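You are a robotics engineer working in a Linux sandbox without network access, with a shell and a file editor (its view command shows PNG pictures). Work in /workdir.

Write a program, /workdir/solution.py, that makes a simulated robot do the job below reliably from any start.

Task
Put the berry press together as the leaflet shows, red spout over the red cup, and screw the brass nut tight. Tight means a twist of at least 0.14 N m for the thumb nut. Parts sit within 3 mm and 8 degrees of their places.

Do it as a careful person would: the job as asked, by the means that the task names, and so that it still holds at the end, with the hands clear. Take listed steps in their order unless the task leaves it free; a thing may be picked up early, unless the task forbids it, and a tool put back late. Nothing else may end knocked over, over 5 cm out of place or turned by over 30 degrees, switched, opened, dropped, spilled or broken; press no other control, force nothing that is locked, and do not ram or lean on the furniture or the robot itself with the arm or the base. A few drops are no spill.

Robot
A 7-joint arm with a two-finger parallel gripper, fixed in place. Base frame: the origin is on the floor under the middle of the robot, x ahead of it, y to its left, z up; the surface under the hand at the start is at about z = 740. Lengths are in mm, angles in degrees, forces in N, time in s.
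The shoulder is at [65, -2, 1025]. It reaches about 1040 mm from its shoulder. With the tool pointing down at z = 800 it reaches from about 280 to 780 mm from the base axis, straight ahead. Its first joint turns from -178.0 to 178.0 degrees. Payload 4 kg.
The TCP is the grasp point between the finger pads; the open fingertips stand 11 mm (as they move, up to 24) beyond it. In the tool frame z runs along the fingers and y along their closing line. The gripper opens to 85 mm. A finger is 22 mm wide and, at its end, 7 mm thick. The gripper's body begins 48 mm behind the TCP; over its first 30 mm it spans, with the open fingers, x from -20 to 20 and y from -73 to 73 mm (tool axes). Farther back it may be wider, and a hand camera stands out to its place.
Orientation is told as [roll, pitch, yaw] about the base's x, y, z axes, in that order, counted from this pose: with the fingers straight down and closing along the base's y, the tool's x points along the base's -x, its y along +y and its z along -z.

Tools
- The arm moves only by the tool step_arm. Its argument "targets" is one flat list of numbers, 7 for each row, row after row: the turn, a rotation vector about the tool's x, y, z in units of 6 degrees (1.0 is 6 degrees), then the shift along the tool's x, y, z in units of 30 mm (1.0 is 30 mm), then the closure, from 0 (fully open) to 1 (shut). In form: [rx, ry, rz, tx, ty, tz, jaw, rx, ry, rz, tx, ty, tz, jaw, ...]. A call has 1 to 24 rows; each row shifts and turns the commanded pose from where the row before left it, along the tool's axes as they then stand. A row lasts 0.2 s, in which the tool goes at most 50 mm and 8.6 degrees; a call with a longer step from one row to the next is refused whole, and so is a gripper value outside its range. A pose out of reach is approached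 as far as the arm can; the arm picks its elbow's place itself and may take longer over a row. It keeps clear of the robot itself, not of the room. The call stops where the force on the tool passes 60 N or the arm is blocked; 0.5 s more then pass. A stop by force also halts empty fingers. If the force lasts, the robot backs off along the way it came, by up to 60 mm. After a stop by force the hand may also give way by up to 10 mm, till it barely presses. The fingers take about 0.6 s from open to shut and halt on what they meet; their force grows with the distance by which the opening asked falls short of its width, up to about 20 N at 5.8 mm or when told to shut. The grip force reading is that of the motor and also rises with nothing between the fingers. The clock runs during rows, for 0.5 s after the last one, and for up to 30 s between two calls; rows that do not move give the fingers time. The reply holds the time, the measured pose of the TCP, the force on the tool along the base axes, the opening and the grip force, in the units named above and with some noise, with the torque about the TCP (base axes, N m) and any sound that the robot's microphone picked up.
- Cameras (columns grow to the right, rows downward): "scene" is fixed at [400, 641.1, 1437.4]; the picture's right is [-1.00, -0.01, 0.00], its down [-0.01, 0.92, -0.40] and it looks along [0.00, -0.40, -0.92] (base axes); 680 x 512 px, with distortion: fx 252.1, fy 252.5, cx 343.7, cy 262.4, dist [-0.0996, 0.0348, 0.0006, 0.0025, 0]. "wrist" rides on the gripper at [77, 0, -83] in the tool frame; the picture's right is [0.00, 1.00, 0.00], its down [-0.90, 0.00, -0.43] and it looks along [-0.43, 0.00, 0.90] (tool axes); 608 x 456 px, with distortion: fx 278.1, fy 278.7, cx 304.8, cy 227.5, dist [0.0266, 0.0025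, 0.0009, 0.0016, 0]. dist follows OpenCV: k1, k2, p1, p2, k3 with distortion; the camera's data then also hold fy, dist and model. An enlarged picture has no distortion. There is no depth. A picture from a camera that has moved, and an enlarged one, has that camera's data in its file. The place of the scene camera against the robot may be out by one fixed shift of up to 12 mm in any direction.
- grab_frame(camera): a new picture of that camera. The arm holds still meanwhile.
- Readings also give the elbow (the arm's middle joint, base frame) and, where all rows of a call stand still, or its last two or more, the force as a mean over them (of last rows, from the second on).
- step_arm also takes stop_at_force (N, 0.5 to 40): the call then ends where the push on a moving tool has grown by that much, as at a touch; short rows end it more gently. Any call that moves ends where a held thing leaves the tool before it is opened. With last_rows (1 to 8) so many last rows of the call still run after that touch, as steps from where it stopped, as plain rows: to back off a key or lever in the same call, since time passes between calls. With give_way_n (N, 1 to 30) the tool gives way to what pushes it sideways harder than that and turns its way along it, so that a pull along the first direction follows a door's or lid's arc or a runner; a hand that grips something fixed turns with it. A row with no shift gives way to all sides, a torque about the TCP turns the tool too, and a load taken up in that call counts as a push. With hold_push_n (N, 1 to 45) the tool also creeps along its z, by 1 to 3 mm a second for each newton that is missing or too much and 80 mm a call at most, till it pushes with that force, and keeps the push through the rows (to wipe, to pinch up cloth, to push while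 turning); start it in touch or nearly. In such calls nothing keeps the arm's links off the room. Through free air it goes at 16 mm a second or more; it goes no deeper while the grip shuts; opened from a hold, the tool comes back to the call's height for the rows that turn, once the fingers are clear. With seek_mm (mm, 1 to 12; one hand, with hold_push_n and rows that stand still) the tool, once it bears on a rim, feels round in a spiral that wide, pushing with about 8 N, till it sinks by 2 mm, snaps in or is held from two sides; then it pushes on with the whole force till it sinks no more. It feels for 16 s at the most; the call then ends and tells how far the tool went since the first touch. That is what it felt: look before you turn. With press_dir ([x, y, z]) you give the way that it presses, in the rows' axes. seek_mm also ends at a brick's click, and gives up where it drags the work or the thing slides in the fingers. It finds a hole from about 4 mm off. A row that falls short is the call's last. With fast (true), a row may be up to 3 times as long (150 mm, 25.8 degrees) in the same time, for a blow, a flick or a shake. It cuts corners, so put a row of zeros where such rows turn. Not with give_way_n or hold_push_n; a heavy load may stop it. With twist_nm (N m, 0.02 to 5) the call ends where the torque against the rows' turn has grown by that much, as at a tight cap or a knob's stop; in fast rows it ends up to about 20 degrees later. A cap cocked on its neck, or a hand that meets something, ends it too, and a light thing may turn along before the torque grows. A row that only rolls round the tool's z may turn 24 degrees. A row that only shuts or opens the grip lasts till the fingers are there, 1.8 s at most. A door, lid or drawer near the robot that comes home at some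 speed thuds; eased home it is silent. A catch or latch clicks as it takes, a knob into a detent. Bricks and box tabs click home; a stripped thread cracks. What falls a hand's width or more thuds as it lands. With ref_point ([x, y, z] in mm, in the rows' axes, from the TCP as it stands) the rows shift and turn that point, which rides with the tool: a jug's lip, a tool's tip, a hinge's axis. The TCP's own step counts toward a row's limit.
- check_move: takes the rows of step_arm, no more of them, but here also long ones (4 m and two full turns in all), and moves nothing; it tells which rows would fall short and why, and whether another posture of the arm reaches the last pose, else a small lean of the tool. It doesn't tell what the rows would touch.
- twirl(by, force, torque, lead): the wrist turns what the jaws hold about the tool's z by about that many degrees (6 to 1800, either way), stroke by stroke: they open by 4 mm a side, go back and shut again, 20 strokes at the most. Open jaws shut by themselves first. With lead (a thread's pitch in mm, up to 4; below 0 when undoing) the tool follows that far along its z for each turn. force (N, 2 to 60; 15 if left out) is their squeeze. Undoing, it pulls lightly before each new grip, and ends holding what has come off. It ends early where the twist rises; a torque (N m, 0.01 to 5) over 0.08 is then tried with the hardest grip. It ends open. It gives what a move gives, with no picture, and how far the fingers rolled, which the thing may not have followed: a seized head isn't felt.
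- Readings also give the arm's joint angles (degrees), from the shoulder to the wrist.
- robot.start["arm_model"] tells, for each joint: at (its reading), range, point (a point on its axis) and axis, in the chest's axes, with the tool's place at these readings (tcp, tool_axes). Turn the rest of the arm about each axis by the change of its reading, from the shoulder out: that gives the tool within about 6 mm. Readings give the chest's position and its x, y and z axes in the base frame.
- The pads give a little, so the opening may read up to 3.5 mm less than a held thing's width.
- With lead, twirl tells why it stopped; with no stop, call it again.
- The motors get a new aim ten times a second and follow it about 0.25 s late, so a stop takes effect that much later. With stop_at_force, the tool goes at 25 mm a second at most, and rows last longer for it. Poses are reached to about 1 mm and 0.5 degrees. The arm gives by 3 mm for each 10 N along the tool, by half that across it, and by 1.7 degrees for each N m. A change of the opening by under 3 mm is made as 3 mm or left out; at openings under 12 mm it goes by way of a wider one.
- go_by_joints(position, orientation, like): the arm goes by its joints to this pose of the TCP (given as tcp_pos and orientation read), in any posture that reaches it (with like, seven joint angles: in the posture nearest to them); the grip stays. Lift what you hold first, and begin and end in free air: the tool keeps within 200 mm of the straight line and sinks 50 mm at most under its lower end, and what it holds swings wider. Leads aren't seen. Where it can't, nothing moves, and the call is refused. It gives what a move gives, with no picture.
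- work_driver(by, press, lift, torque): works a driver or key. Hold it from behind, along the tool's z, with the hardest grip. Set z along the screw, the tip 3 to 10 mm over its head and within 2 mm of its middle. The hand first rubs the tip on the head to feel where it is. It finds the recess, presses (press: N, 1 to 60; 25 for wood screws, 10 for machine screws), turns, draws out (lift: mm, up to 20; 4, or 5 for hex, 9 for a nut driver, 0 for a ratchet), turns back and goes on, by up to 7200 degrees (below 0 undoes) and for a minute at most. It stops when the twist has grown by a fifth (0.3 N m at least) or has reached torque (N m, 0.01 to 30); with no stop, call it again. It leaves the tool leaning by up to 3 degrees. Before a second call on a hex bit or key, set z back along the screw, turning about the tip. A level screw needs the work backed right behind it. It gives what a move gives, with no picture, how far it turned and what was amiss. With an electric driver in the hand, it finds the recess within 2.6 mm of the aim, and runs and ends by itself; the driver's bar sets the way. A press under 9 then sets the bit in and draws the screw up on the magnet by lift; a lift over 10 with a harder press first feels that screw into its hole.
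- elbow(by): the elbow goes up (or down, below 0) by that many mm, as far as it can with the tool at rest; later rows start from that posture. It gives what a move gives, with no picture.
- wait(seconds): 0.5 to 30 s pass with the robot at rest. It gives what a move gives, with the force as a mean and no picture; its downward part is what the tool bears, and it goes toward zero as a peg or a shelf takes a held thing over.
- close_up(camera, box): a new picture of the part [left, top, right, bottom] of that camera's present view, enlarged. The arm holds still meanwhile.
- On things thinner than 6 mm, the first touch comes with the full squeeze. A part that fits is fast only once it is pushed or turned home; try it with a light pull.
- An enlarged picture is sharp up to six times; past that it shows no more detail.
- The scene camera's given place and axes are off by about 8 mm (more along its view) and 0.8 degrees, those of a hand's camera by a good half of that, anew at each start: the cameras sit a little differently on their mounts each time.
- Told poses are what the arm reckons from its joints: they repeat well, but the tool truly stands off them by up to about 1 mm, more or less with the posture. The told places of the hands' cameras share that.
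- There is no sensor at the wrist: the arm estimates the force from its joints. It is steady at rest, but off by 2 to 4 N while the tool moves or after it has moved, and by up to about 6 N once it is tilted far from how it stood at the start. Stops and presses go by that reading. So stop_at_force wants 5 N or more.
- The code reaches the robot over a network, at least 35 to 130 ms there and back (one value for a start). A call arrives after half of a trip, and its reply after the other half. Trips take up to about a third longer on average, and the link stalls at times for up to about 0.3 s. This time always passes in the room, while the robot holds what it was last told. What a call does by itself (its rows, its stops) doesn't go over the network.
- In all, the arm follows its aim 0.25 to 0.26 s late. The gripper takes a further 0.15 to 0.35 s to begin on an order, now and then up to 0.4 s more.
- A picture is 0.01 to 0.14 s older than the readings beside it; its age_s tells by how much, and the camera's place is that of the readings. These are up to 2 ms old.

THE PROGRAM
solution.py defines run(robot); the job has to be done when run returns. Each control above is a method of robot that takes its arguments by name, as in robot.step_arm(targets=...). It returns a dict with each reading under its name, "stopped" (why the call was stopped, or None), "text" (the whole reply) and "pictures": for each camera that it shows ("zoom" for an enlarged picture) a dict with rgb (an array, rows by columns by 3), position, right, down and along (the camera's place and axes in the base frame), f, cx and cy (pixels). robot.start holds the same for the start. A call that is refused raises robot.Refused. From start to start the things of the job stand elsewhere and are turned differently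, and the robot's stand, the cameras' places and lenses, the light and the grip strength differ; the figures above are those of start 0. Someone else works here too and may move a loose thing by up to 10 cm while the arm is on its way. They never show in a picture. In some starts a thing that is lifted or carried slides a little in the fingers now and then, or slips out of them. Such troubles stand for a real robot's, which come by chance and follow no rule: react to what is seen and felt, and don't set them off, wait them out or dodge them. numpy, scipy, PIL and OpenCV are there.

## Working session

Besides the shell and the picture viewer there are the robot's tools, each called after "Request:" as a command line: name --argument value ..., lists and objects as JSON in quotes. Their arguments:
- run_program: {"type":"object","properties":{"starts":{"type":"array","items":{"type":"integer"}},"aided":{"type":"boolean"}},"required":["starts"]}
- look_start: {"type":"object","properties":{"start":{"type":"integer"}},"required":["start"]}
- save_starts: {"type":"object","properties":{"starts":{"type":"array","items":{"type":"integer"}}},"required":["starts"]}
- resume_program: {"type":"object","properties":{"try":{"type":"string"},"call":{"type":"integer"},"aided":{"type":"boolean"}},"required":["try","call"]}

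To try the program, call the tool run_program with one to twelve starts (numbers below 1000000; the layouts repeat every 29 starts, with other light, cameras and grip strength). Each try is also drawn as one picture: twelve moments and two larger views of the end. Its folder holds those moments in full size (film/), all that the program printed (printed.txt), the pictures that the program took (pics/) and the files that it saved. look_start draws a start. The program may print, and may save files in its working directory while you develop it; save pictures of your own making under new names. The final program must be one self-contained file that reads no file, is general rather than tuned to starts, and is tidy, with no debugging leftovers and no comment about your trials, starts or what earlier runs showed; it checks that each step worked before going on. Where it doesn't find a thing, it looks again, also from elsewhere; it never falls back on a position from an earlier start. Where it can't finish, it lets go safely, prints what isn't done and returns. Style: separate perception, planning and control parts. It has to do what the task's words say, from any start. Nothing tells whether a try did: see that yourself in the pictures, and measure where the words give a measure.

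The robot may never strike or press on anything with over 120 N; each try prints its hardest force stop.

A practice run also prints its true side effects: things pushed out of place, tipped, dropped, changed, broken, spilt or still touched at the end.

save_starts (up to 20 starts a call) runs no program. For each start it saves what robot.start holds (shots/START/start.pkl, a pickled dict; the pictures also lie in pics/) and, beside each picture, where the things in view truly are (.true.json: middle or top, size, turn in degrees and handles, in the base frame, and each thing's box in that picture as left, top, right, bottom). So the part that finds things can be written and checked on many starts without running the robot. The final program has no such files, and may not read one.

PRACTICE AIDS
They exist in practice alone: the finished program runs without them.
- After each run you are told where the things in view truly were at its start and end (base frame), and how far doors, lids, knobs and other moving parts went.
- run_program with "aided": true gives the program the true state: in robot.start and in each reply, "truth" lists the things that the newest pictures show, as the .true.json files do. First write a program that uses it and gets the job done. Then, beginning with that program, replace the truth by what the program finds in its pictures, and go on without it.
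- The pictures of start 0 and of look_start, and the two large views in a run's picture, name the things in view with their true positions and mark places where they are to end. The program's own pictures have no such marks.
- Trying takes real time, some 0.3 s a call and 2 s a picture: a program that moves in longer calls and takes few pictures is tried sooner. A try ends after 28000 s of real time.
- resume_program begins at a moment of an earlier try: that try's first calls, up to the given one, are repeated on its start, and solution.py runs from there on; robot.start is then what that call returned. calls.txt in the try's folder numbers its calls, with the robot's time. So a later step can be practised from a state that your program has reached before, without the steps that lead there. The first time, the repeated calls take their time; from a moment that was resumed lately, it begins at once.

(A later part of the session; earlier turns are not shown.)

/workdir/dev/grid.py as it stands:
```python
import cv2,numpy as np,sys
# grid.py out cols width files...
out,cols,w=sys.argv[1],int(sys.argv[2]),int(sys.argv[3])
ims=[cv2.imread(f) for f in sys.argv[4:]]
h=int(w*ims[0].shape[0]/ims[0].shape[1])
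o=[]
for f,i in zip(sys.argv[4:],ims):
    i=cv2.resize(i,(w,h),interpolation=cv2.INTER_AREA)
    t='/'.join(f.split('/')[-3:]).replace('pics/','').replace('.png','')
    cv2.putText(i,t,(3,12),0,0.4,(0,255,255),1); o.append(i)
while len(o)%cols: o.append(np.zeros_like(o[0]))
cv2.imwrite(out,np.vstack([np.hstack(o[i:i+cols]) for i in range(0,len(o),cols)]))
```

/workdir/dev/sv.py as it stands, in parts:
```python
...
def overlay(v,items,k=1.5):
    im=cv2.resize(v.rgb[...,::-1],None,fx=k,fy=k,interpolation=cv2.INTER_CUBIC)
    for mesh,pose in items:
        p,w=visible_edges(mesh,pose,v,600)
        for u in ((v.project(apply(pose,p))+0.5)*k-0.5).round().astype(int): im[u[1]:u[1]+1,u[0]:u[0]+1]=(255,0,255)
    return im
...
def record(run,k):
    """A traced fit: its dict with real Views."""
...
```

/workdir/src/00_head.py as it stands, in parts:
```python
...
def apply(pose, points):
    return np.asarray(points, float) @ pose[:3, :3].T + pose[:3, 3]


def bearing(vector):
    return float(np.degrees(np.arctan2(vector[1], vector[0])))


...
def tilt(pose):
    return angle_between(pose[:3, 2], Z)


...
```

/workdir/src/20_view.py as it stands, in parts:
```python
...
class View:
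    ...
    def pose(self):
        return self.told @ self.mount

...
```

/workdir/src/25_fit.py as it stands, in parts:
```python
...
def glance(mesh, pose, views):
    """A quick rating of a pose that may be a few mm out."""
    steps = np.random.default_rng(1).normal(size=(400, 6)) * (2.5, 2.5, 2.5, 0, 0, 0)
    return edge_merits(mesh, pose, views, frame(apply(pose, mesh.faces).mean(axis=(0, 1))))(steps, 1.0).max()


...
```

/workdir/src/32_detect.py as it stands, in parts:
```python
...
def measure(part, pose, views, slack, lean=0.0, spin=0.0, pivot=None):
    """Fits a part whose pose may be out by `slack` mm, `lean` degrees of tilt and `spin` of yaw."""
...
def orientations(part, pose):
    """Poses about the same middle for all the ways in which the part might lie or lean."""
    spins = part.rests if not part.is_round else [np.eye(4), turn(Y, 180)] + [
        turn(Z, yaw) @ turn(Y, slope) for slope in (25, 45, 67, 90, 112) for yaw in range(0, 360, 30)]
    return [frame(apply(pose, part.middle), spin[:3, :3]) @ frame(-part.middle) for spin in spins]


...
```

View /workdir/view/m.png

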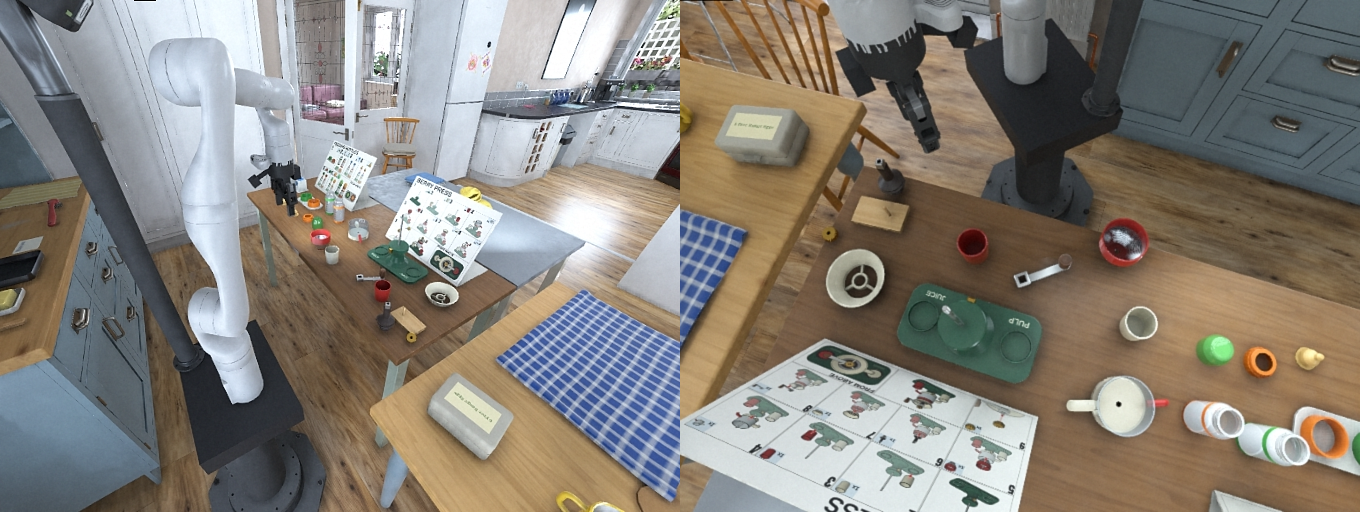

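```bash
cd /workdir && tail -22 runs/021_start0/log.txt | cut -c1-170; tail -25 runs/021_start4/log.txt | cut -c1-170; grep -h go_by_joints runs/02[01]_*/log.txt | cut -c1-140 | head -40; head -c 900 runs/021_start0/calls.txt
```

```text
[565] o72 watch crank s0.81 c0.90 at(457.5 531.7 942.7) tilt 0.7 moved(-0.2 0.0 -0.1)(-0.2 -0.1 0.1) err(-0.1 -0.5 -0.6) ttilt 1 dyaw 0.8
[577]    elbow (96 42 34 63 22 71 -83) -> (93 41 27 63 27 72 -86) (0.8 0.0) 1.1 
[578] o73 locate crank s0.86 c0.90 at(457.1 532.5 937.6) tilt 3.6 moved(0.1 0.4 -0.4)(0.4 3.6 -0.2) err(-0.0 -0.3 -1.6) ttilt 5 dyaw -0.5
[588]    elbow (94 35 41 79 22 81 -103) -> (79 31 14 78 35 87 -114) (0.8 0.1) 1.7 
[590] o74 locate nut s0.89 c0.97 at(580.7 183.4 738.3) tilt 0.5 moved(-0.1 -0.5 -1.7)(-0.2 -0.5 0.0) err(-0.4 -0.6 -1.2) ttilt 0 dyaw -152.0
[590] PLAN nut c0.0 -4/8>-3/8 d0 S0 play10 seat(456.9 532.2 962.0)
[598] o75 pick_up nut s0.89 c0.97 at(580.6 183.8 740.1) tilt 0.5 moved(-0.1 0.4 0.0)(-0.0 0.0 -0.0) err(-0.5 -0.1 0.6) ttilt 0 dyaw -152.0
[600] o76 pick_up nut s0.94 c0.96 at(580.4 183.9 740.1) tilt 0.5 moved(-0.2 0.0 0.0)(-0.0 0.0 0.0) err(-0.7 -0.1 0.6) ttilt 0 dyaw -152.0
[603]   shut 30.0
[606] o77 watch nut s0.96 c0.91 at(580.8 184.4 791.0) tilt 1.0 moved(1.4 0.3 1.0)(0.8 -0.2 0.0) err(0.7 0.3 0.5) ttilt 0 dyaw -152.0
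[611] o78 sight rod s0.95 c1.00 at(456.3 531.3 740.0) tilt 0.1 moved(-0.4 -0.3 0.0)(0.0 0.0 -0.0) err(0.4 -0.4 -0.2) ttilt 0 dyaw 0.4
[611] o79 watch nut s0.97 c0.88 at(426.5 480.2 989.4) tilt 1.0 moved(-0.1 -0.6 -0.3)(-0.7 -0.2 0.0) err(0.4 0.4 0.9) ttilt 1 dyaw -151.9
[614] o80 watch nut s0.99 c0.87 at(457.3 532.6 974.5) tilt 0.6 moved(0.5 0.8 0.4)(0.7 -0.5 -0.0) err(0.2 0.5 1.0) ttilt 1 dyaw -152.4
[615] o81 watch nut s0.98 c0.85 at(457.0 532.5 962.6) tilt 0.9 moved(0.0 -0.1 -0.1)(0.7 -0.4 -0.0) err(0.9 0.3 1.1) ttilt 0 dyaw -151.9
[628]    elbow (97 41 29 64 26 74 -88) -> (92 40 19 64 33 76 -92) (0.2 0.1) 1.3 
[629] o82 locate nut s0.93 c0.90 at(456.4 531.7 960.2) tilt 0.7 moved(-0.1 -0.2 -1.8)(-0.5 -0.1 0.0) err(0.4 -0.2 -1.3) ttilt 0 dyaw -151.6
[831] twist 0.22 False 30.0 None
[843]    elbow (97 41 28 64 26 74 -89) -> (92 40 18 63 33 76 -92) (0.2 0.0) 1.2 
[844] o83 locate nut s0.92 c0.91 at(456.7 532.0 953.2) tilt 0.4 moved(0.3 0.3 -7.0)(0.2 0.1 -0.0) err(0.7 0.0 -2.3) ttilt 0 dyaw -33.6
[894] twist 0.22 True 2.0 the twist at the wrist rose to the torque asked for
[907]    elbow (-2 52 -62 61 3 71 72) -> (13 41 -20 62 -32 77 92) (0.1 0.1) 2.2 
[909] o84 locate nut s0.94 c0.91 at(456.1 532.4 952.3) tilt 1.4 moved(-0.6 0.4 -0.9)(0.8 1.3 0.0) err(0.3 0.3 -2.2) ttilt 0 dyaw -151.6
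[691]   shut 28.8
[694] o79 watch nut s0.99 c0.93 at(538.6 -110.7 796.3) tilt 40.0 moved(-0.4 1.2 -0.3)(0.6 0.9 0.8) err(-0.4 0.0 0.6) ttilt 41 dyaw -37.5
[699] o80 sight rod s0.96 c1.00 at(744.6 201.7 740.9) tilt 0.1 moved(-1.0 -0.4 0.0)(-0.0 -0.0 -0.0) err(-0.5 -0.5 0.7) ttilt 0 dyaw 0.7
[699] o81 watch nut s0.98 c0.83 at(702.6 188.0 990.0) tilt 0.5 moved(-0.7 0.8 0.1)(0.4 0.0 -0.0) err(-0.4 -0.1 0.5) ttilt 1 dyaw -30.4
[703] o82 watch nut s0.97 c0.78 at(744.8 202.0 973.7) tilt 0.3 moved(0.0 0.0 -0.0)(-0.3 -0.3 0.0) err(-0.3 -0.0 0.2) ttilt 1 dyaw -30.4
[705] o83 watch nut s0.98 c0.86 at(744.9 201.6 962.6) tilt 1.0 moved(0.2 -0.0 0.2)(0.3 -1.1 0.0) err(-0.3 -0.4 1.1) ttilt 0 dyaw -30.1
[717]    elbow (58 49 37 50 16 77 -80) -> (47 47 9 49 38 82 -90) (0.4 0.1) 1.9 
[719] o84 locate nut s0.93 c0.90 at(744.8 201.2 959.9) tilt 1.1 moved(0.3 -0.1 -3.0)(-1.2 0.1 -0.0) err(-0.3 -0.6 -1.6) ttilt 0 dyaw -30.3
[725]    elbow (8 43 -22 46 17 75 -8) -> (13 42 -8 47 6 74 -3) (0.7 0.0) 1.4 
[732]    elbow (4 54 -22 37 5 78 46) -> (6 53 -12 37 -4 79 49) (0.8 0.1) 1.3 
[760]   follow True  off(1.7 0.5 1.4) 0.1deg at (744 197 991) F (-2.2 1.4 1.1) w 43.2 (6 53 -12 36 -4 79 49)  []
[857]   follow True  off(1.7 0.5 1.5) 0.2deg at (744 197 987) F (-2.9 1.1 -1.0) w 43.6 (7 53 -11 37 -5 78 49)  []
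[889] twist 0.22 False 30.0 None
[900]    elbow (59 49 39 50 14 77 -79) -> (51 47 19 50 30 80 -86) (0.1 0.0) 1.6 
[902] o85 locate nut s0.94 c0.88 at(744.7 201.2 954.9) tilt 1.3 moved(-0.0 -0.1 -5.0)(-0.2 0.2 0.0) err(-0.2 -0.7 -1.6) ttilt 0 dyaw 75.8
[913]    elbow (3 54 -25 38 8 77 45) -> (5 53 -18 38 1 77 47) (0.4 0.1) 1.3 
[946] twist 0.22 False 30.0 None
[958]    elbow (61 50 46 50 8 77 -76) -> (48 46 10 49 37 82 -89) (1.1 0.1) 2.1 
[960] o86 locate nut s0.93 c0.93 at(745.1 201.3 953.7) tilt 0.7 moved(0.4 0.1 -1.2)(0.9 -0.8 0.0) err(0.0 -0.7 -1.8) ttilt 0 dyaw 8.8
[972]    elbow (0 55 -33 39 14 77 42) -> (1 55 -32 39 13 77 43) (0.2 0.1) 2.0 
[984]    elbow (2 55 -29 37 12 79 43) -> (3 54 -25 37 7 78 45) (0.2 0.1) 1.2 
[994]    elbow (3 54 -24 38 6 78 46) -> (6 53 -12 38 -4 78 49) (0.4 0.1) 1.3 
[1017] twist 0.2 True 11.0 the twist at the wrist rose to the torque asked for
[1028]    elbow (58 48 35 50 18 78 -81) -> (56 48 29 50 23 78 -83) (0.5 0.0) 1.2 
[1029] o87 locate nut s0.92 c0.88 at(744.6 201.3 953.0) tilt 0.8 moved(-0.5 0.0 -0.7)(-0.4 0.6 -0.0) err(-0.4 -0.6 -1.5) ttilt 0 dyaw -49.2
[1]    go_by_joints (70 18 -7 77 2 85 104) -> (74 6 -0 97 0 52 0) (39.9 106.9) 5.9 
[343]    go_by_joints (6 84 -143 83 -90 -104 176) -> (42 6 -3 98 0 51 0) (92.2 45.2) 10.8 
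[519]    go_by_joints (175 -36 94 83 38 82 -9) -> (47 6 -1 98 0 52 0) (4.5 24.8) 6.5 
[1]    go_by_joints (126 -43 78 86 43 101 138) -> (-1 6 1 98 -1 52 1) (80.2 178.2) 7.6 
[242]    go_by_joints (173 -26 89 103 32 45 -11) -> (68 6 1 98 -0 51 1) (27.6 16.2) 5.4 
[537]    go_by_joints (34 24 -105 108 51 94 -118) -> (82 6 -3 98 1 51 -0) (148.9 56.4) 6.8 
[556]    go_by_joints (33 22 -105 108 50 92 -116) -> (82 6 -3 97 0 52 0) (149.0 56.2) 6.6 
[574]    go_by_joints (32 22 -105 109 50 92 -116) -> (80 6 -6 97 1 52 -1) (149.3 55.9) 6.6 
[593]    go_by_joints (33 22 -105 109 50 92 -117) -> (80 6 -5 97 0 52 0) (149.4 57.2) 7.5 
[613]    go_by_joints (33 22 -104 109 51 92 -117) -> (82 6 -4 97 1 52 -1) (149.3 56.6) 7.2 
[632]    go_by_joints (33 22 -104 108 50 92 -117) -> (81 6 -5 97 1 52 -0) (149.8 57.0) 6.9 
[651]    go_by_joints (33 22 -104 109 51 92 -116) -> (80 6 -6 97 1 52 -1) (148.0 56.4) 6.7 
[1]    go_by_joints (-44 41 -96 83 42 99 134) -> (2 6 -2 98 0 52 0) (79.6 176.5) 7.8 
[644]    go_by_joints (20 22 2 75 -3 62 -2) -> (20 6 1 97 -0 52 0) (101.0 5.8) 1.9 
[1]    go_by_joints (46 14 -1 82 0 84 133) -> (50 6 4 98 -1 52 1) (64.0 134.1) 7.5 
[119]    go_by_joints (-1 34 16 68 -49 97 114) -> (18 6 5 98 -1 52 1) (41.9 84.6) 6.6 
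[370]    go_by_joints (55 46 16 44 32 88 -88) -> (29 6 -1 98 0 52 -0) (164.1 75.3) 5.3 
[392]    go_by_joints (54 46 13 45 35 88 -89) -> (27 6 -3 97 0 52 0) (163.3 75.4) 5.3 
[594]    go_by_joints (-176 -44 -110 75 -72 118 128) -> (-8 6 -4 97 0 52 -0) (26.0 79.8) 8.3 
[1]    go_by_joints (44 14 -1 80 0 86 134) -> (48 6 3 98 -0 52 0) (66.5 135.5) 7.4 
[190]    go_by_joints (174 -34 88 96 62 78 -74) -> (45 6 2 98 -0 51 0) (31.3 24.0) 6.7 
[359]    go_by_joints (108 89 164 102 120 -118 -171) -> (57 6 -1 98 0 51 0) (99.2 67.6) 15.7 
[389]    go_by_joints (-83 -10 -167 102 41 76 -102) -> (53 6 -6 97 1 52 -1) (99.8 65.5) 8.0 
[412]    go_by_joints (-84 -9 -168 103 41 76 -103) -> (52 6 -7 97 1 52 -1) (99.7 65.8) 8.0 
[435]    go_by_joints (-81 -9 -165 103 40 76 -102) -> (53 6 -6 97 1 52 -1) (100.5 65.9) 7.9 
[457]    go_by_joints (-82 -9 -166 102 40 76 -102) -> (54 6 -5 97 1 52 -1) (100.0 66.0) 7.9 
[480]    go_by_joints (-84 -9 -167 102 40 76 -102) -> (54 6 -4 97 0 52 -0) (99.3 65.8) 8.0 
[503]    go_by_joints (-83 -9 -168 103 41 76 -102) -> (52 6 -6 97 1 52 -1) (100.0 65.3) 7.9 
[1]    go_by_joints (37 14 -8 82 2 84 135) -> (47 6 4 98 -1 52 1) (67.1 137.8) 7.5 
[398]    go_by_joints (-82 -10 -155 103 39 77 -104) -> (43 6 -5 97 0 52 -0) (112.0 69.2) 7.5 
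[420]    go_by_joints (-85 -10 -159 103 39 77 -105) -> (46 6 -2 97 0 52 0) (112.2 69.1) 7.6 
[443]    go_by_joints (-83 -10 -156 103 39 77 -104) -> (41 6 -7 97 1 52 -1) (111.0 68.8) 7.5 
[465]    go_by_joints (-83 -10 -156 103 39 77 -104) -> (42 6 -6 97 1 52 -0) (111.8 69.2) 7.6 
[487]    go_by_joints (-83 -10 -156 103 39 77 -104) -> (44 6 -4 97 1 52 -1) (110.1 68.7) 7.6 
[510]    go_by_joints (-80 -10 -153 103 39 77 -104) -> (43 6 -4 97 1 52 -0) (112.6 68.7) 7.4 
[532]    go_by_joints (-83 -10 -156 103 39 77 -105) -> (46 6 -2 97 1 52 -1) (111.4 69.2) 7.5 
[1]    go_by_joints (25 12 -17 86 3 83 138) -> (35 6 -4 97 1 52 -0) (90.3 141.7) 7.7 
[171]    go_by_joints (68 9 30 93 -22 67 58) -> (51 6 -1 97 0 52 0) (24.3 38.0) 3.7 
[658]   REFUSED go_by_joints it found no way there; nothing moved
[1]    go_by_joints (59 16 -3 80 1 84 118) -> (61 6 0 97 -0 52 0) (52.2 120.7) 6.7 
1 1.0 s step_arm
2 6.9 s go_by_joints
3 7.7 s step_arm
4 9.3 s step_arm
5 9.4 s grab_frame
6 12.0 s step_arm
7 14.9 s step_arm
8 14.9 s grab_frame
9 19.8 s step_arm
10 21.0 s elbow
11 21.1 s grab_frame
12 24.9 s step_arm
13 25.0 s grab_frame
14 28.8 s step_arm
15 30.6 s elbow
16 30.7 s grab_frame
17 35.7 s step_arm
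18 36.8 s elbow
19 36.9 s grab_frame
20 40.1 s step_arm
21 41.0 s elbow
22 41.1 s grab_frame
23 43.9 s step_arm
24 44.0 s grab_frame
25 47.0 s step_arm
26 47.9 s elbow
27 48.0 s grab_frame
28 76.3 s step_arm
29 79.6 s step_arm
30 79.7 s close_up
31 83.4 s step_arm
32 84.3 s elbow
33 84.4 s close_up
34 85.7 s step_arm
35 89.2 s step_arm
36 89.3 s close_up
37 94.8 s step_arm
38 96.2 s elbow
39 96.3 s close_up
40 101.4 s step_arm
41 107.0 s step_arm
42 108.2 s step_arm
43 109.4 s step_arm
44 109.5 s close_up
45 111.2 s step_arm
46 111.3 s close_up
47 113.4 s step_arm
48 115.2 s s
```

```bash
cd /workdir && grep -n "nut\|MISHAP\|follow\|shut" runs/021_start3/log.txt | tail -32 | cut -c1-210
```

```text
165:[618]   follow False {'stop_at_force': 8.0} off(-0.5 -0.7 6.6) 2.4deg at (470 488 999) F (-1.3 -0.3 0.3) w 28.9 (47 36 -7 68 6 60 1) stopped in row 1: the force on the tool changed by as much as was asked; 
166:[619]   follow False {'stop_at_force': 8.0} off(-0.0 0.4 7.2) 2.2deg at (470 489 1000) F (0.2 -0.5 0.0) w 28.9 (47 36 -7 67 6 61 1) stopped in row 1: the force on the tool changed by as much as was asked; t
167:[619] o83 watch nut s0.81 c0.68 at(476.5 493.4 980.4) tilt 2.1 moved(-0.4 -0.2 -0.3)(-0.1 0.0 -0.0) err(5.1 4.4 7.9) ttilt 66 dyaw -9.3
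168:[620]   follow False {'stop_at_force': 8.0} off(-1.3 -1.0 18.4) 2.4deg at (470 488 1000) F (0.0 -1.0 0.1) w 28.9 (47 36 -7 67 6 61 1) stopped in row 2: the force on the tool changed by as much as was asked;
169:[622]   follow False {'stop_at_force': 8.0} off(-1.5 -1.1 18.2) 2.4deg at (470 488 999) F (0.2 -1.4 0.1) w 28.9 (47 36 -7 67 6 61 1) stopped in row 2: the force on the tool changed by as much as was asked; 
170:[622] o84 watch nut s0.81 c0.68 at(476.4 492.5 980.2) tilt 3.0 moved(-0.0 -0.5 0.0)(-0.8 -0.5 -0.0) err(4.9 3.6 8.7) ttilt 66 dyaw -9.3
171:[624]   follow False {'stop_at_force': 8.0} off(-0.4 -1.0 6.9) 3.2deg at (471 488 999) F (0.0 -2.3 -0.5) w 28.9 (46 35 -7 69 6 58 1) stopped in row 1: the force on the tool changed by as much as was asked; 
172:[625]   follow False {'stop_at_force': 8.0} off(-0.4 -0.9 6.8) 3.3deg at (471 488 999) F (-0.9 -0.9 -0.4) w 28.9 (46 35 -7 69 6 59 1) stopped in row 1: the force on the tool changed by as much as was asked;
173:[625] o85 watch nut s0.79 c0.71 at(477.5 492.6 980.3) tilt 3.6 moved(0.6 0.1 -0.0)(-0.5 -0.4 -0.0) err(5.9 3.6 7.8) ttilt 65 dyaw -10.4
174:[626]   follow False {'stop_at_force': 8.0} off(1.1 0.3 18.2) 3.5deg at (471 488 999) F (-0.6 -1.5 0.0) w 28.9 (46 35 -7 68 6 59 1) stopped in row 2: the force on the tool changed by as much as was asked; t
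175:[628]   follow False {'stop_at_force': 8.0} off(0.3 0.6 18.0) 3.5deg at (470 488 999) F (-1.3 -1.4 -0.5) w 28.9 (46 35 -8 70 6 58 1) stopped in row 2: the force on the tool changed by as much as was asked; 
176:[628] o86 watch nut s0.81 c0.74 at(475.8 493.2 979.8) tilt 2.5 moved(-0.9 -0.1 -0.4)(1.3 2.1 0.1) err(5.6 3.9 8.3) ttilt 64 dyaw -12.3
177:[629]   follow False {'stop_at_force': 8.0} off(-1.5 -1.9 5.9) 4.1deg at (469 487 999) F (-0.9 -1.7 -0.2) w 28.9 (46 33 -8 73 6 54 1) stopped in row 1: the force on the tool changed by as much as was asked;
178:[630]   follow False {'stop_at_force': 8.0} off(-1.2 -1.3 6.5) 4.7deg at (470 488 999) F (-1.6 -1.5 0.6) w 28.9 (46 33 -7 74 6 53 0) stopped in row 1: the force on the tool changed by as much as was asked; 
179:[630] o87 watch nut s0.81 c0.73 at(476.5 493.1 979.1) tilt 5.7 moved(0.4 -0.0 -1.3)(0.3 -0.6 -0.0) err(4.8 3.4 6.8) ttilt 62 dyaw -11.2
180:[632]   follow False {'stop_at_force': 8.0} off(-0.7 -2.4 15.7) 5.1deg at (469 487 999) F (-0.7 -0.9 -0.3) w 28.9 (46 33 -7 73 6 54 0) stopped in row 2: the force on the tool changed by as much as was asked
181:[633]   follow False {'stop_at_force': 8.0} off(-0.6 -2.7 15.8) 5.8deg at (469 487 999) F (-0.9 -1.8 0.1) w 28.9 (46 33 -7 74 6 52 0) stopped in row 2: the force on the tool changed by as much as was asked;
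182:[633] o88 watch nut s0.57 c0.49 at(479.7 498.6 966.9) tilt 12.4 moved(3.5 5.8 -12.1)(0.6 -2.1 -0.1) err(6.6 6.2 -0.9) ttilt 61 dyaw -7.5
183:[635]   follow True {'stop_at_force': 8.0} off(-4.0 -2.6 -2.0) 7.2deg at (462 475 1025) F (0.7 0.2 -0.1) w 28.9 (45 30 -8 74 6 56 1)  []
184:[635] o89 watch nut s0.13 c0.00 at(6006.2 9788.1 -18440.3) tilt 28.8 moved(5533.8 9301.9 -19432.5)(-0.8 0.4 -0.1) err(3409.1 5730.3 -11855.5) ttilt 62 dyaw 8.4
185:[635] MISHAP it isn't in the jaws as it should be
186:[642]   follow False  off(59.3 35.5 -58.1) 8.3deg at (610 194 765) F (-2.0 -1.5 4.5) w 28.9 (18 46 -1 102 -6 12 2) stopped in row 24: the force on the tool passed its limit at 67 N (the readings are from af
187:[642] MISHAP the arm stopped short: stopped in row 24: the force on the tool passed its limit at 67 N (the readings are from after the stop); the commanded pose is now the measured one
188:[644]   follow True  off(-2.8 -0.3 -1.6) 0.1deg at (608 194 1088) F (-1.3 -1.3 -1.0) w 28.9 (20 22 2 75 -3 62 -2)  []
190:[653] o90 locate nut s0.64 c0.00 at(457.7 476.5 1002.4) tilt 71.7 moved(-14.7 -9.7 10.2)(-37.7 69.6 -13.4) err(820.2 -567.4 996.4) ttilt 0 dyaw 70.0
192:[673] detect nut 3 ['0.35(645 539)', '0.17(384 510)', '0.17(414 449)']
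193:[681] o91 locate nut s0.63 c0.19 at(628.2 533.6 751.3) tilt 6.3 moved(-16.9 -5.6 -4.6)(-2.6 5.8 -0.0) err(983.2 -513.0 751.7) ttilt 0 dyaw 38.9
194:[692] o92 locate nut s0.58 c0.02 at(379.8 514.2 744.3) tilt 63.8 moved(-3.7 4.6 7.5)(-24.5 59.9 31.9) err(740.3 -527.4 739.6) ttilt 0 dyaw 69.4
201:[735] detect nut 8 ['0.46(-100 844)', '0.41(-12 811)', '0.32(-4 797)']
204:[749] o93 locate nut s0.57 c0.72 at(-96.4 846.8 740.7) tilt 7.8 moved(3.9 2.8 9.7)(-3.7 -6.9 0.0) err(256.5 -199.6 741.1) ttilt 0 dyaw 39.3
206:[763] o94 locate nut s0.58 c0.33 at(-9.8 815.2 750.5) tilt 37.0 moved(2.6 4.4 12.7)(29.4 25.5 -60.0) err(345.1 -237.4 749.1) ttilt 0 dyaw -19.1
209:[777] o95 locate nut s0.66 c0.19 at(-10.7 808.3 747.5) tilt 13.9 moved(-6.2 11.2 -8.5)(-2.3 13.7 -0.4) err(345.6 -238.4 747.8) ttilt 0 dyaw 38.3
```

```bash
cd /workdir && sed -n 140,164p runs/021_start3/log.txt | cut -c1-190; python dev/grid.py view/m.png 3 620 $(ls runs/021_start3/o07[4-9]*.jpg runs/021_start3/o08[0-2]*.jpg)
```

```text
[552] o71 watch crank s0.97 c0.81 at(477.3 493.4 942.8) tilt 1.4 moved(0.4 -0.0 -0.7)(0.3 -1.3 -0.1) err(2.3 -2.9 -2.6) ttilt 1 dyaw -0.6
[564] o72 locate crank s0.87 c0.86 at(476.5 493.4 936.8) tilt 4.0 moved(-0.4 -0.4 -0.9)(3.8 0.6 0.2) err(0.5 -2.1 -0.6) ttilt 4 dyaw -0.2
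[569]    elbow (37 5 22 102 -3 53 4) -> (37 5 22 102 -3 53 4) (0.1 0.0) 0.9 
[574]    elbow (94 33 40 82 23 81 -105) -> (74 29 6 81 38 88 -118) (0.8 0.1) 2.0 
[576] o73 locate nut s0.66 c0.76 at(567.9 166.5 741.0) tilt 28.2 moved(-3.0 3.5 -0.7)(11.4 27.2 -58.0) err(1.7 -3.1 -4.6) ttilt 90 dyaw -15.1
[576] PLAN nut c1.9 -62/11>5/18 d0 S0 play10 seat(476.3 493.7 961.7)
[585] o74 pick_up nut s0.75 c0.85 at(566.6 167.9 743.8) tilt 28.2 moved(-1.4 1.4 0.0)(-0.0 -0.0 -1.8) err(0.2 -1.7 -1.8) ttilt 90 dyaw -17.0
[587] o75 pick_up nut s0.72 c0.90 at(566.0 167.4 743.8) tilt 28.2 moved(-0.5 -0.5 0.0)(0.0 0.0 5.3) err(-0.0 -1.9 -1.8) ttilt 90 dyaw -11.6
[590]   shut 29.2
[593] o76 watch nut s0.77 c0.76 at(569.7 161.0 799.4) tilt 27.1 moved(3.8 -6.4 5.5)(-1.4 -0.0 0.5) err(4.7 -7.2 2.9) ttilt 90 dyaw -101.6
[601]    elbow (36 32 -21 74 11 58 -2) -> (43 31 -9 75 2 58 4) (1.1 0.0) 1.3 
[602] o77 sight rod s0.93 c1.00 at(476.1 493.8 739.7) tilt 0.1 moved(-0.1 -0.5 0.0)(0.0 0.0 -0.0) err(0.2 -2.5 -0.5) ttilt 0 dyaw 0.4
[602] o78 watch nut s0.74 c0.58 at(460.6 466.7 990.4) tilt 3.6 moved(-0.9 -0.4 2.4)(3.6 -0.5 0.0) err(5.5 4.0 8.9) ttilt 65 dyaw -15.8
[606]   follow False {'stop_at_force': 8.0} off(0.1 -0.0 7.6) 0.2deg at (471 488 1000) F (-0.7 -1.2 0.4) w 29.2 (46 38 -7 64 4 65 2) stopped in row 2: the force on the tool changed by as muc
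[607]   follow False {'stop_at_force': 8.0} off(-0.1 -0.3 7.5) 0.5deg at (471 488 999) F (-0.9 -0.9 0.4) w 29.2 (46 37 -7 64 4 64 2) stopped in row 1: the force on the tool changed by as muc
[607] o79 watch nut s0.82 c0.65 at(475.9 493.0 980.1) tilt 1.1 moved(-0.3 -0.1 -0.7)(0.1 1.1 0.0) err(6.1 3.9 8.6) ttilt 68 dyaw -11.8
[609]   follow False {'stop_at_force': 8.0} off(-0.3 -0.5 18.2) 0.6deg at (470 488 999) F (-1.6 -0.6 0.5) w 29.2 (46 37 -7 64 5 64 2) stopped in row 2: the force on the tool changed by as mu
[610]   follow False {'stop_at_force': 8.0} off(0.1 0.1 18.5) 0.4deg at (471 488 1000) F (-1.8 0.0 0.3) w 29.2 (46 37 -7 64 5 64 2) stopped in row 2: the force on the tool changed by as much
[610] o80 watch nut s0.82 c0.67 at(476.0 493.3 979.8) tilt 0.4 moved(-0.2 -0.1 -0.4)(-0.5 -0.2 0.0) err(6.0 4.3 8.3) ttilt 68 dyaw -10.3
[612]   follow False {'stop_at_force': 8.0} off(-1.3 -0.4 6.2) 1.1deg at (470 488 999) F (-1.0 -0.6 0.9) w 29.2 (47 36 -7 66 6 62 1) stopped in row 1: the force on the tool changed by as muc
[613]   follow False {'stop_at_force': 8.0} off(-0.8 0.1 6.6) 0.8deg at (470 488 1000) F (-1.6 -1.1 1.0) w 29.2 (46 36 -7 66 5 63 2) stopped in row 1: the force on the tool changed by as muc
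[613] o81 watch nut s0.82 c0.66 at(475.8 493.5 979.9) tilt 0.3 moved(0.1 0.1 -0.1)(0.1 0.5 0.0) err(4.8 4.4 8.4) ttilt 67 dyaw -10.2
[614]   follow False {'stop_at_force': 8.0} off(-0.7 -0.2 17.8) 0.4deg at (470 488 999) F (-2.0 -1.7 1.4) w 29.2 (46 37 -7 66 6 63 2) stopped in row 2: the force on the tool changed by as mu
[616]   follow False {'stop_at_force': 8.0} off(-0.7 0.3 18.1) 1.5deg at (470 489 1000) F (-2.4 -0.3 0.7) w 28.9 (47 36 -7 67 6 61 1) stopped in row 2: the force on the tool changed by as mu
[616] o82 watch nut s0.82 c0.69 at(476.3 493.7 980.6) tilt 2.3 moved(0.4 -0.1 0.6)(-0.4 -0.9 -0.0) err(4.9 4.6 8.1) ttilt 66 dyaw -9.1
```

View /workdir/view/m.png

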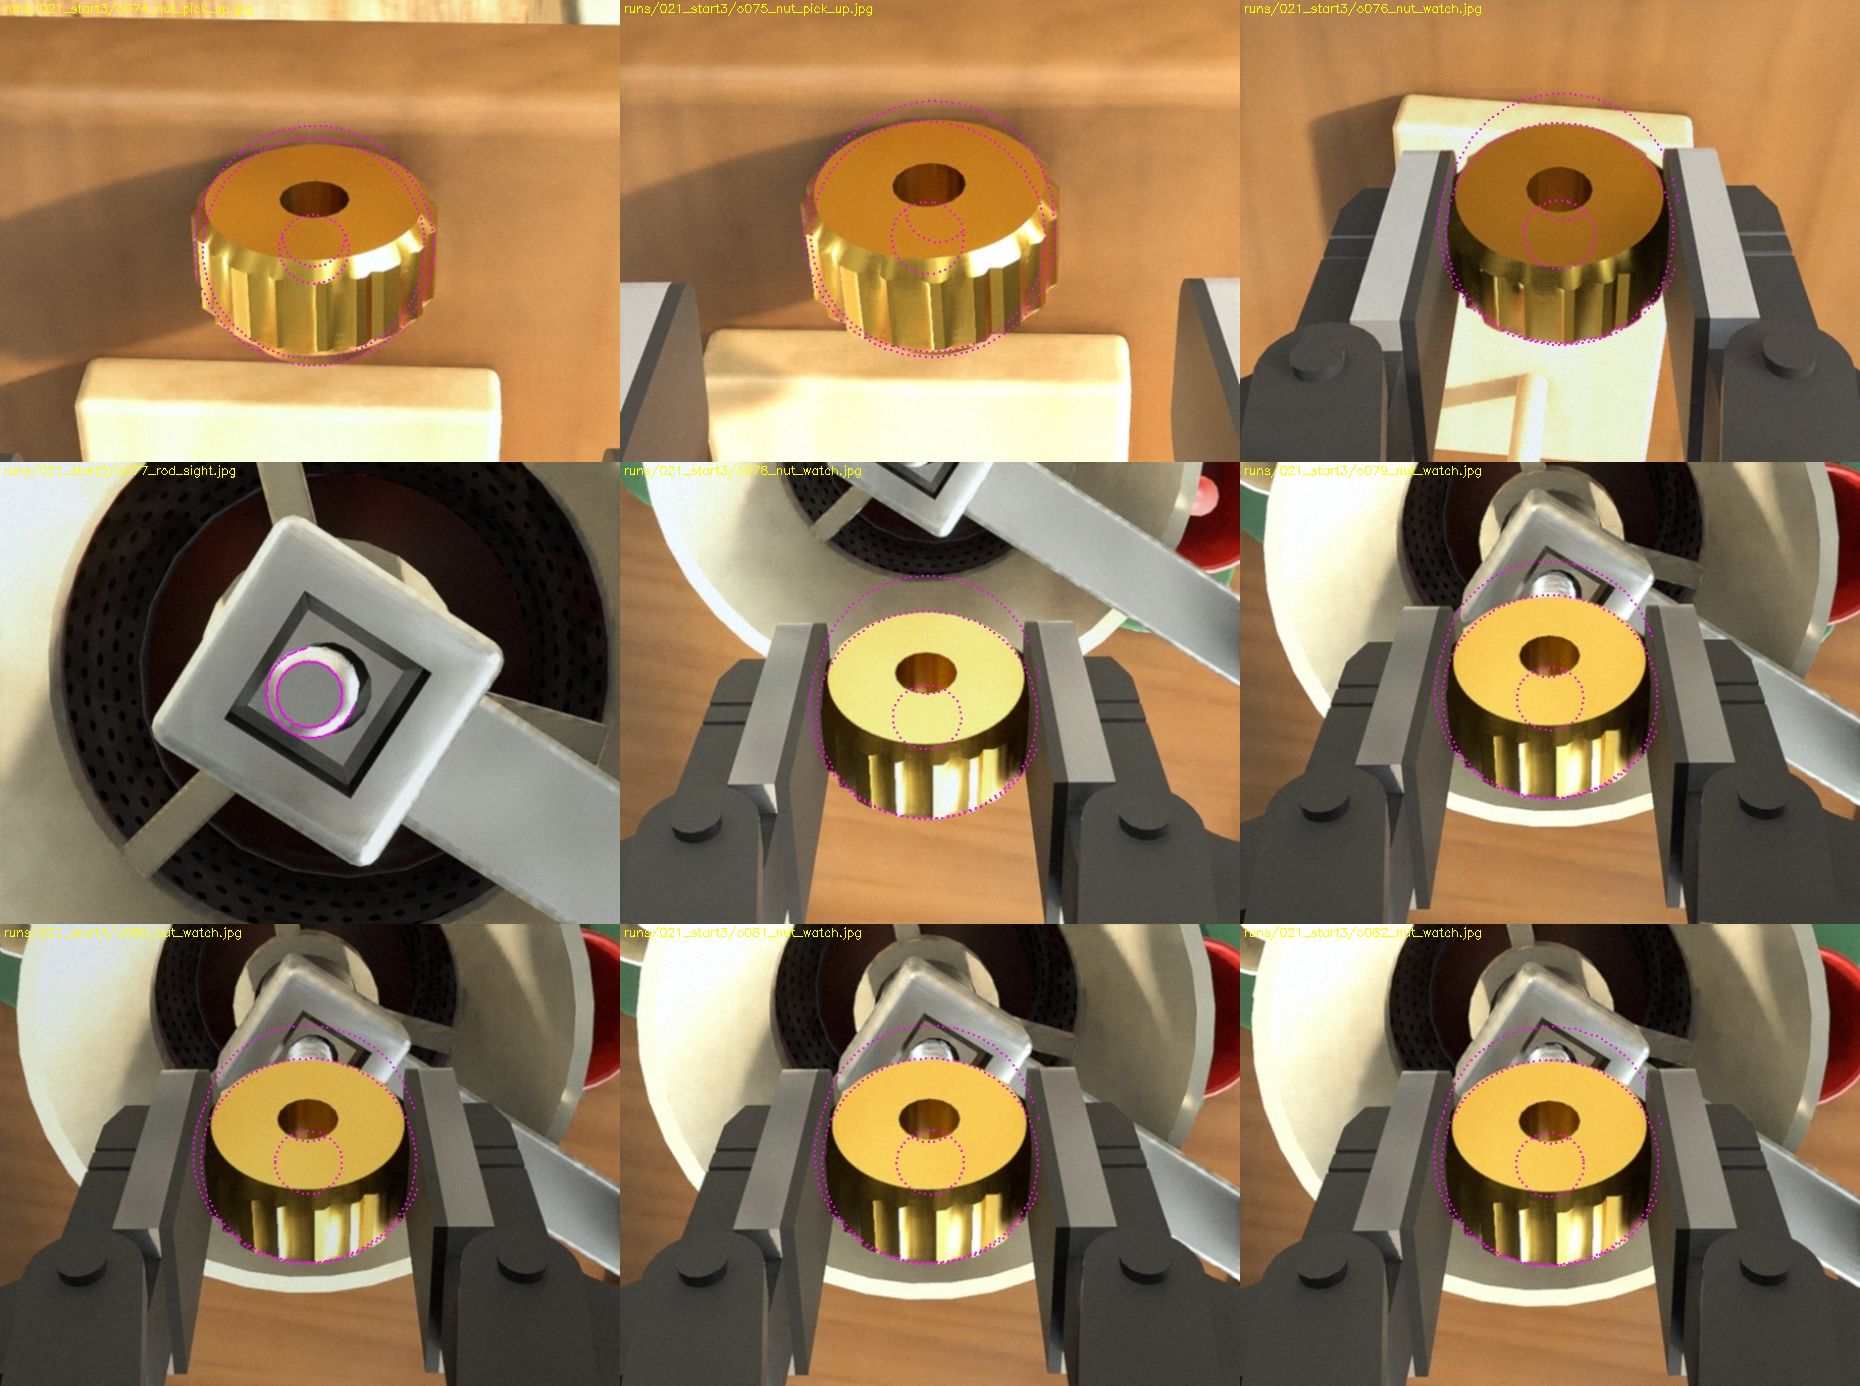

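```bash
cd /workdir && cat > dev/f3.py <<'E'
exec(open('/workdir/dev/sv.py').read())
d=record(sys.argv[1],int(sys.argv[2])); part,pose,views=d['part'],d['pose'],d['views']; print(d['truth']); print('pose',pose[:3,3].round(),tilt(pose),apply(pose,part.middle).round(1))
t=time.time()
gs=sorted(orientations(part,pose),key=lambda g:-glance(part.mesh,g,views)); print('glance',time.time()-t)
ims=[]
for i,g in enumerate(gs[:int(sys.argv[3])]):
    t=time.time(); f=measure(part,g,views,3,lean=8,spin=8); print(i,f'{glance(part.mesh,g,views):.3f} from {tilt(g):.0f}/{bearing(g[:3,2]):.0f} -> {tilt(f.pose):.0f}/{bearing(f.pose[:3,2]):.0f} s{f.score:.2f} c{f.colour:.2f} low {apply(f.pose,part.points)[:,2].min():.1f}',apply(f.pose,part.middle).round(1),f'{time.time()-t:.1f}s')
    ims.append((f.quality,np.hstack([overlay(v,[(part.mesh,f.pose)],1) for v in views])))
ims.sort(key=lambda a:-a[0]); cv2.imwrite('/workdir/view/m.png',np.vstack([a[1] for a in ims[:2]]))
E
python dev/f3.py 021_start3 73 16; nproc
```

```text
{'name': 'thumb nut', 'centre': [569.0, 166.0, 754.0], 'size': [29.0, 29.0, 19.0], 'yaw': -45.0, 'tilt': 90, 'foot_top_z': [740.0, 769.0]}
pose [571. 163. 742.] 0.0 [570.9 162.9 751.3]
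glance 0.6844661235809326
0 0.340 from 25/-60 -> 28/-52 s0.66 c0.76 low 737.0 [570.7 162.9 749.4] 0.3s
1 0.329 from 25/-30 -> 27/-45 s0.67 c0.69 low 745.0 [566.9 165.9 757.2] 0.2s
2 0.323 from 25/120 -> 31/107 s0.65 c0.71 low 733.8 [573.  160.1 746.2] 0.2s
3 0.322 from 45/30 -> 32/37 s0.60 c0.72 low 743.0 [567.7 163.4 755.6] 0.2s
4 0.313 from 25/0 -> 26/-41 s0.65 c0.76 low 737.4 [570.4 163.  749.5] 0.2s
5 0.313 from 25/30 -> 24/45 s0.59 c0.74 low 737.9 [570.7 161.3 750. ] 0.2s
6 0.309 from 25/90 -> 33/108 s0.65 c0.70 low 733.0 [573.3 159.7 745.5] 0.2s
7 0.307 from 45/60 -> 37/38 s0.59 c0.70 low 744.0 [567.1 163.9 756.6] 0.2s
8 0.305 from 180/0 -> 163/139 s0.61 c0.77 low 741.9 [570.8 162.6 754.9] 0.2s
9 0.305 from 0/0 -> 26/-45 s0.65 c0.74 low 740.8 [569.  164.4 752.9] 0.2s
10 0.302 from 25/150 -> 40/146 s0.59 c0.68 low 735.3 [573. 161. 748.] 0.2s
11 0.299 from 45/-120 -> 47/-124 s0.58 c0.69 low 742.4 [569.7 165.9 755.1] 0.2s
12 0.295 from 45/180 -> 56/-178 s0.64 c0.73 low 736.2 [573.6 161.6 749.5] 0.2s
13 0.291 from 25/-90 -> 32/-48 s0.68 c0.73 low 741.9 [568.3 165.2 754.6] 0.2s
14 0.288 from 45/150 -> 37/148 s0.60 c0.68 low 736.7 [572.6 161.9 749.4] 0.2s
15 0.283 from 25/-120 -> 26/-126 s0.62 c0.74 low 738.4 [571.5 163.  750.6] 0.2s
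2
```

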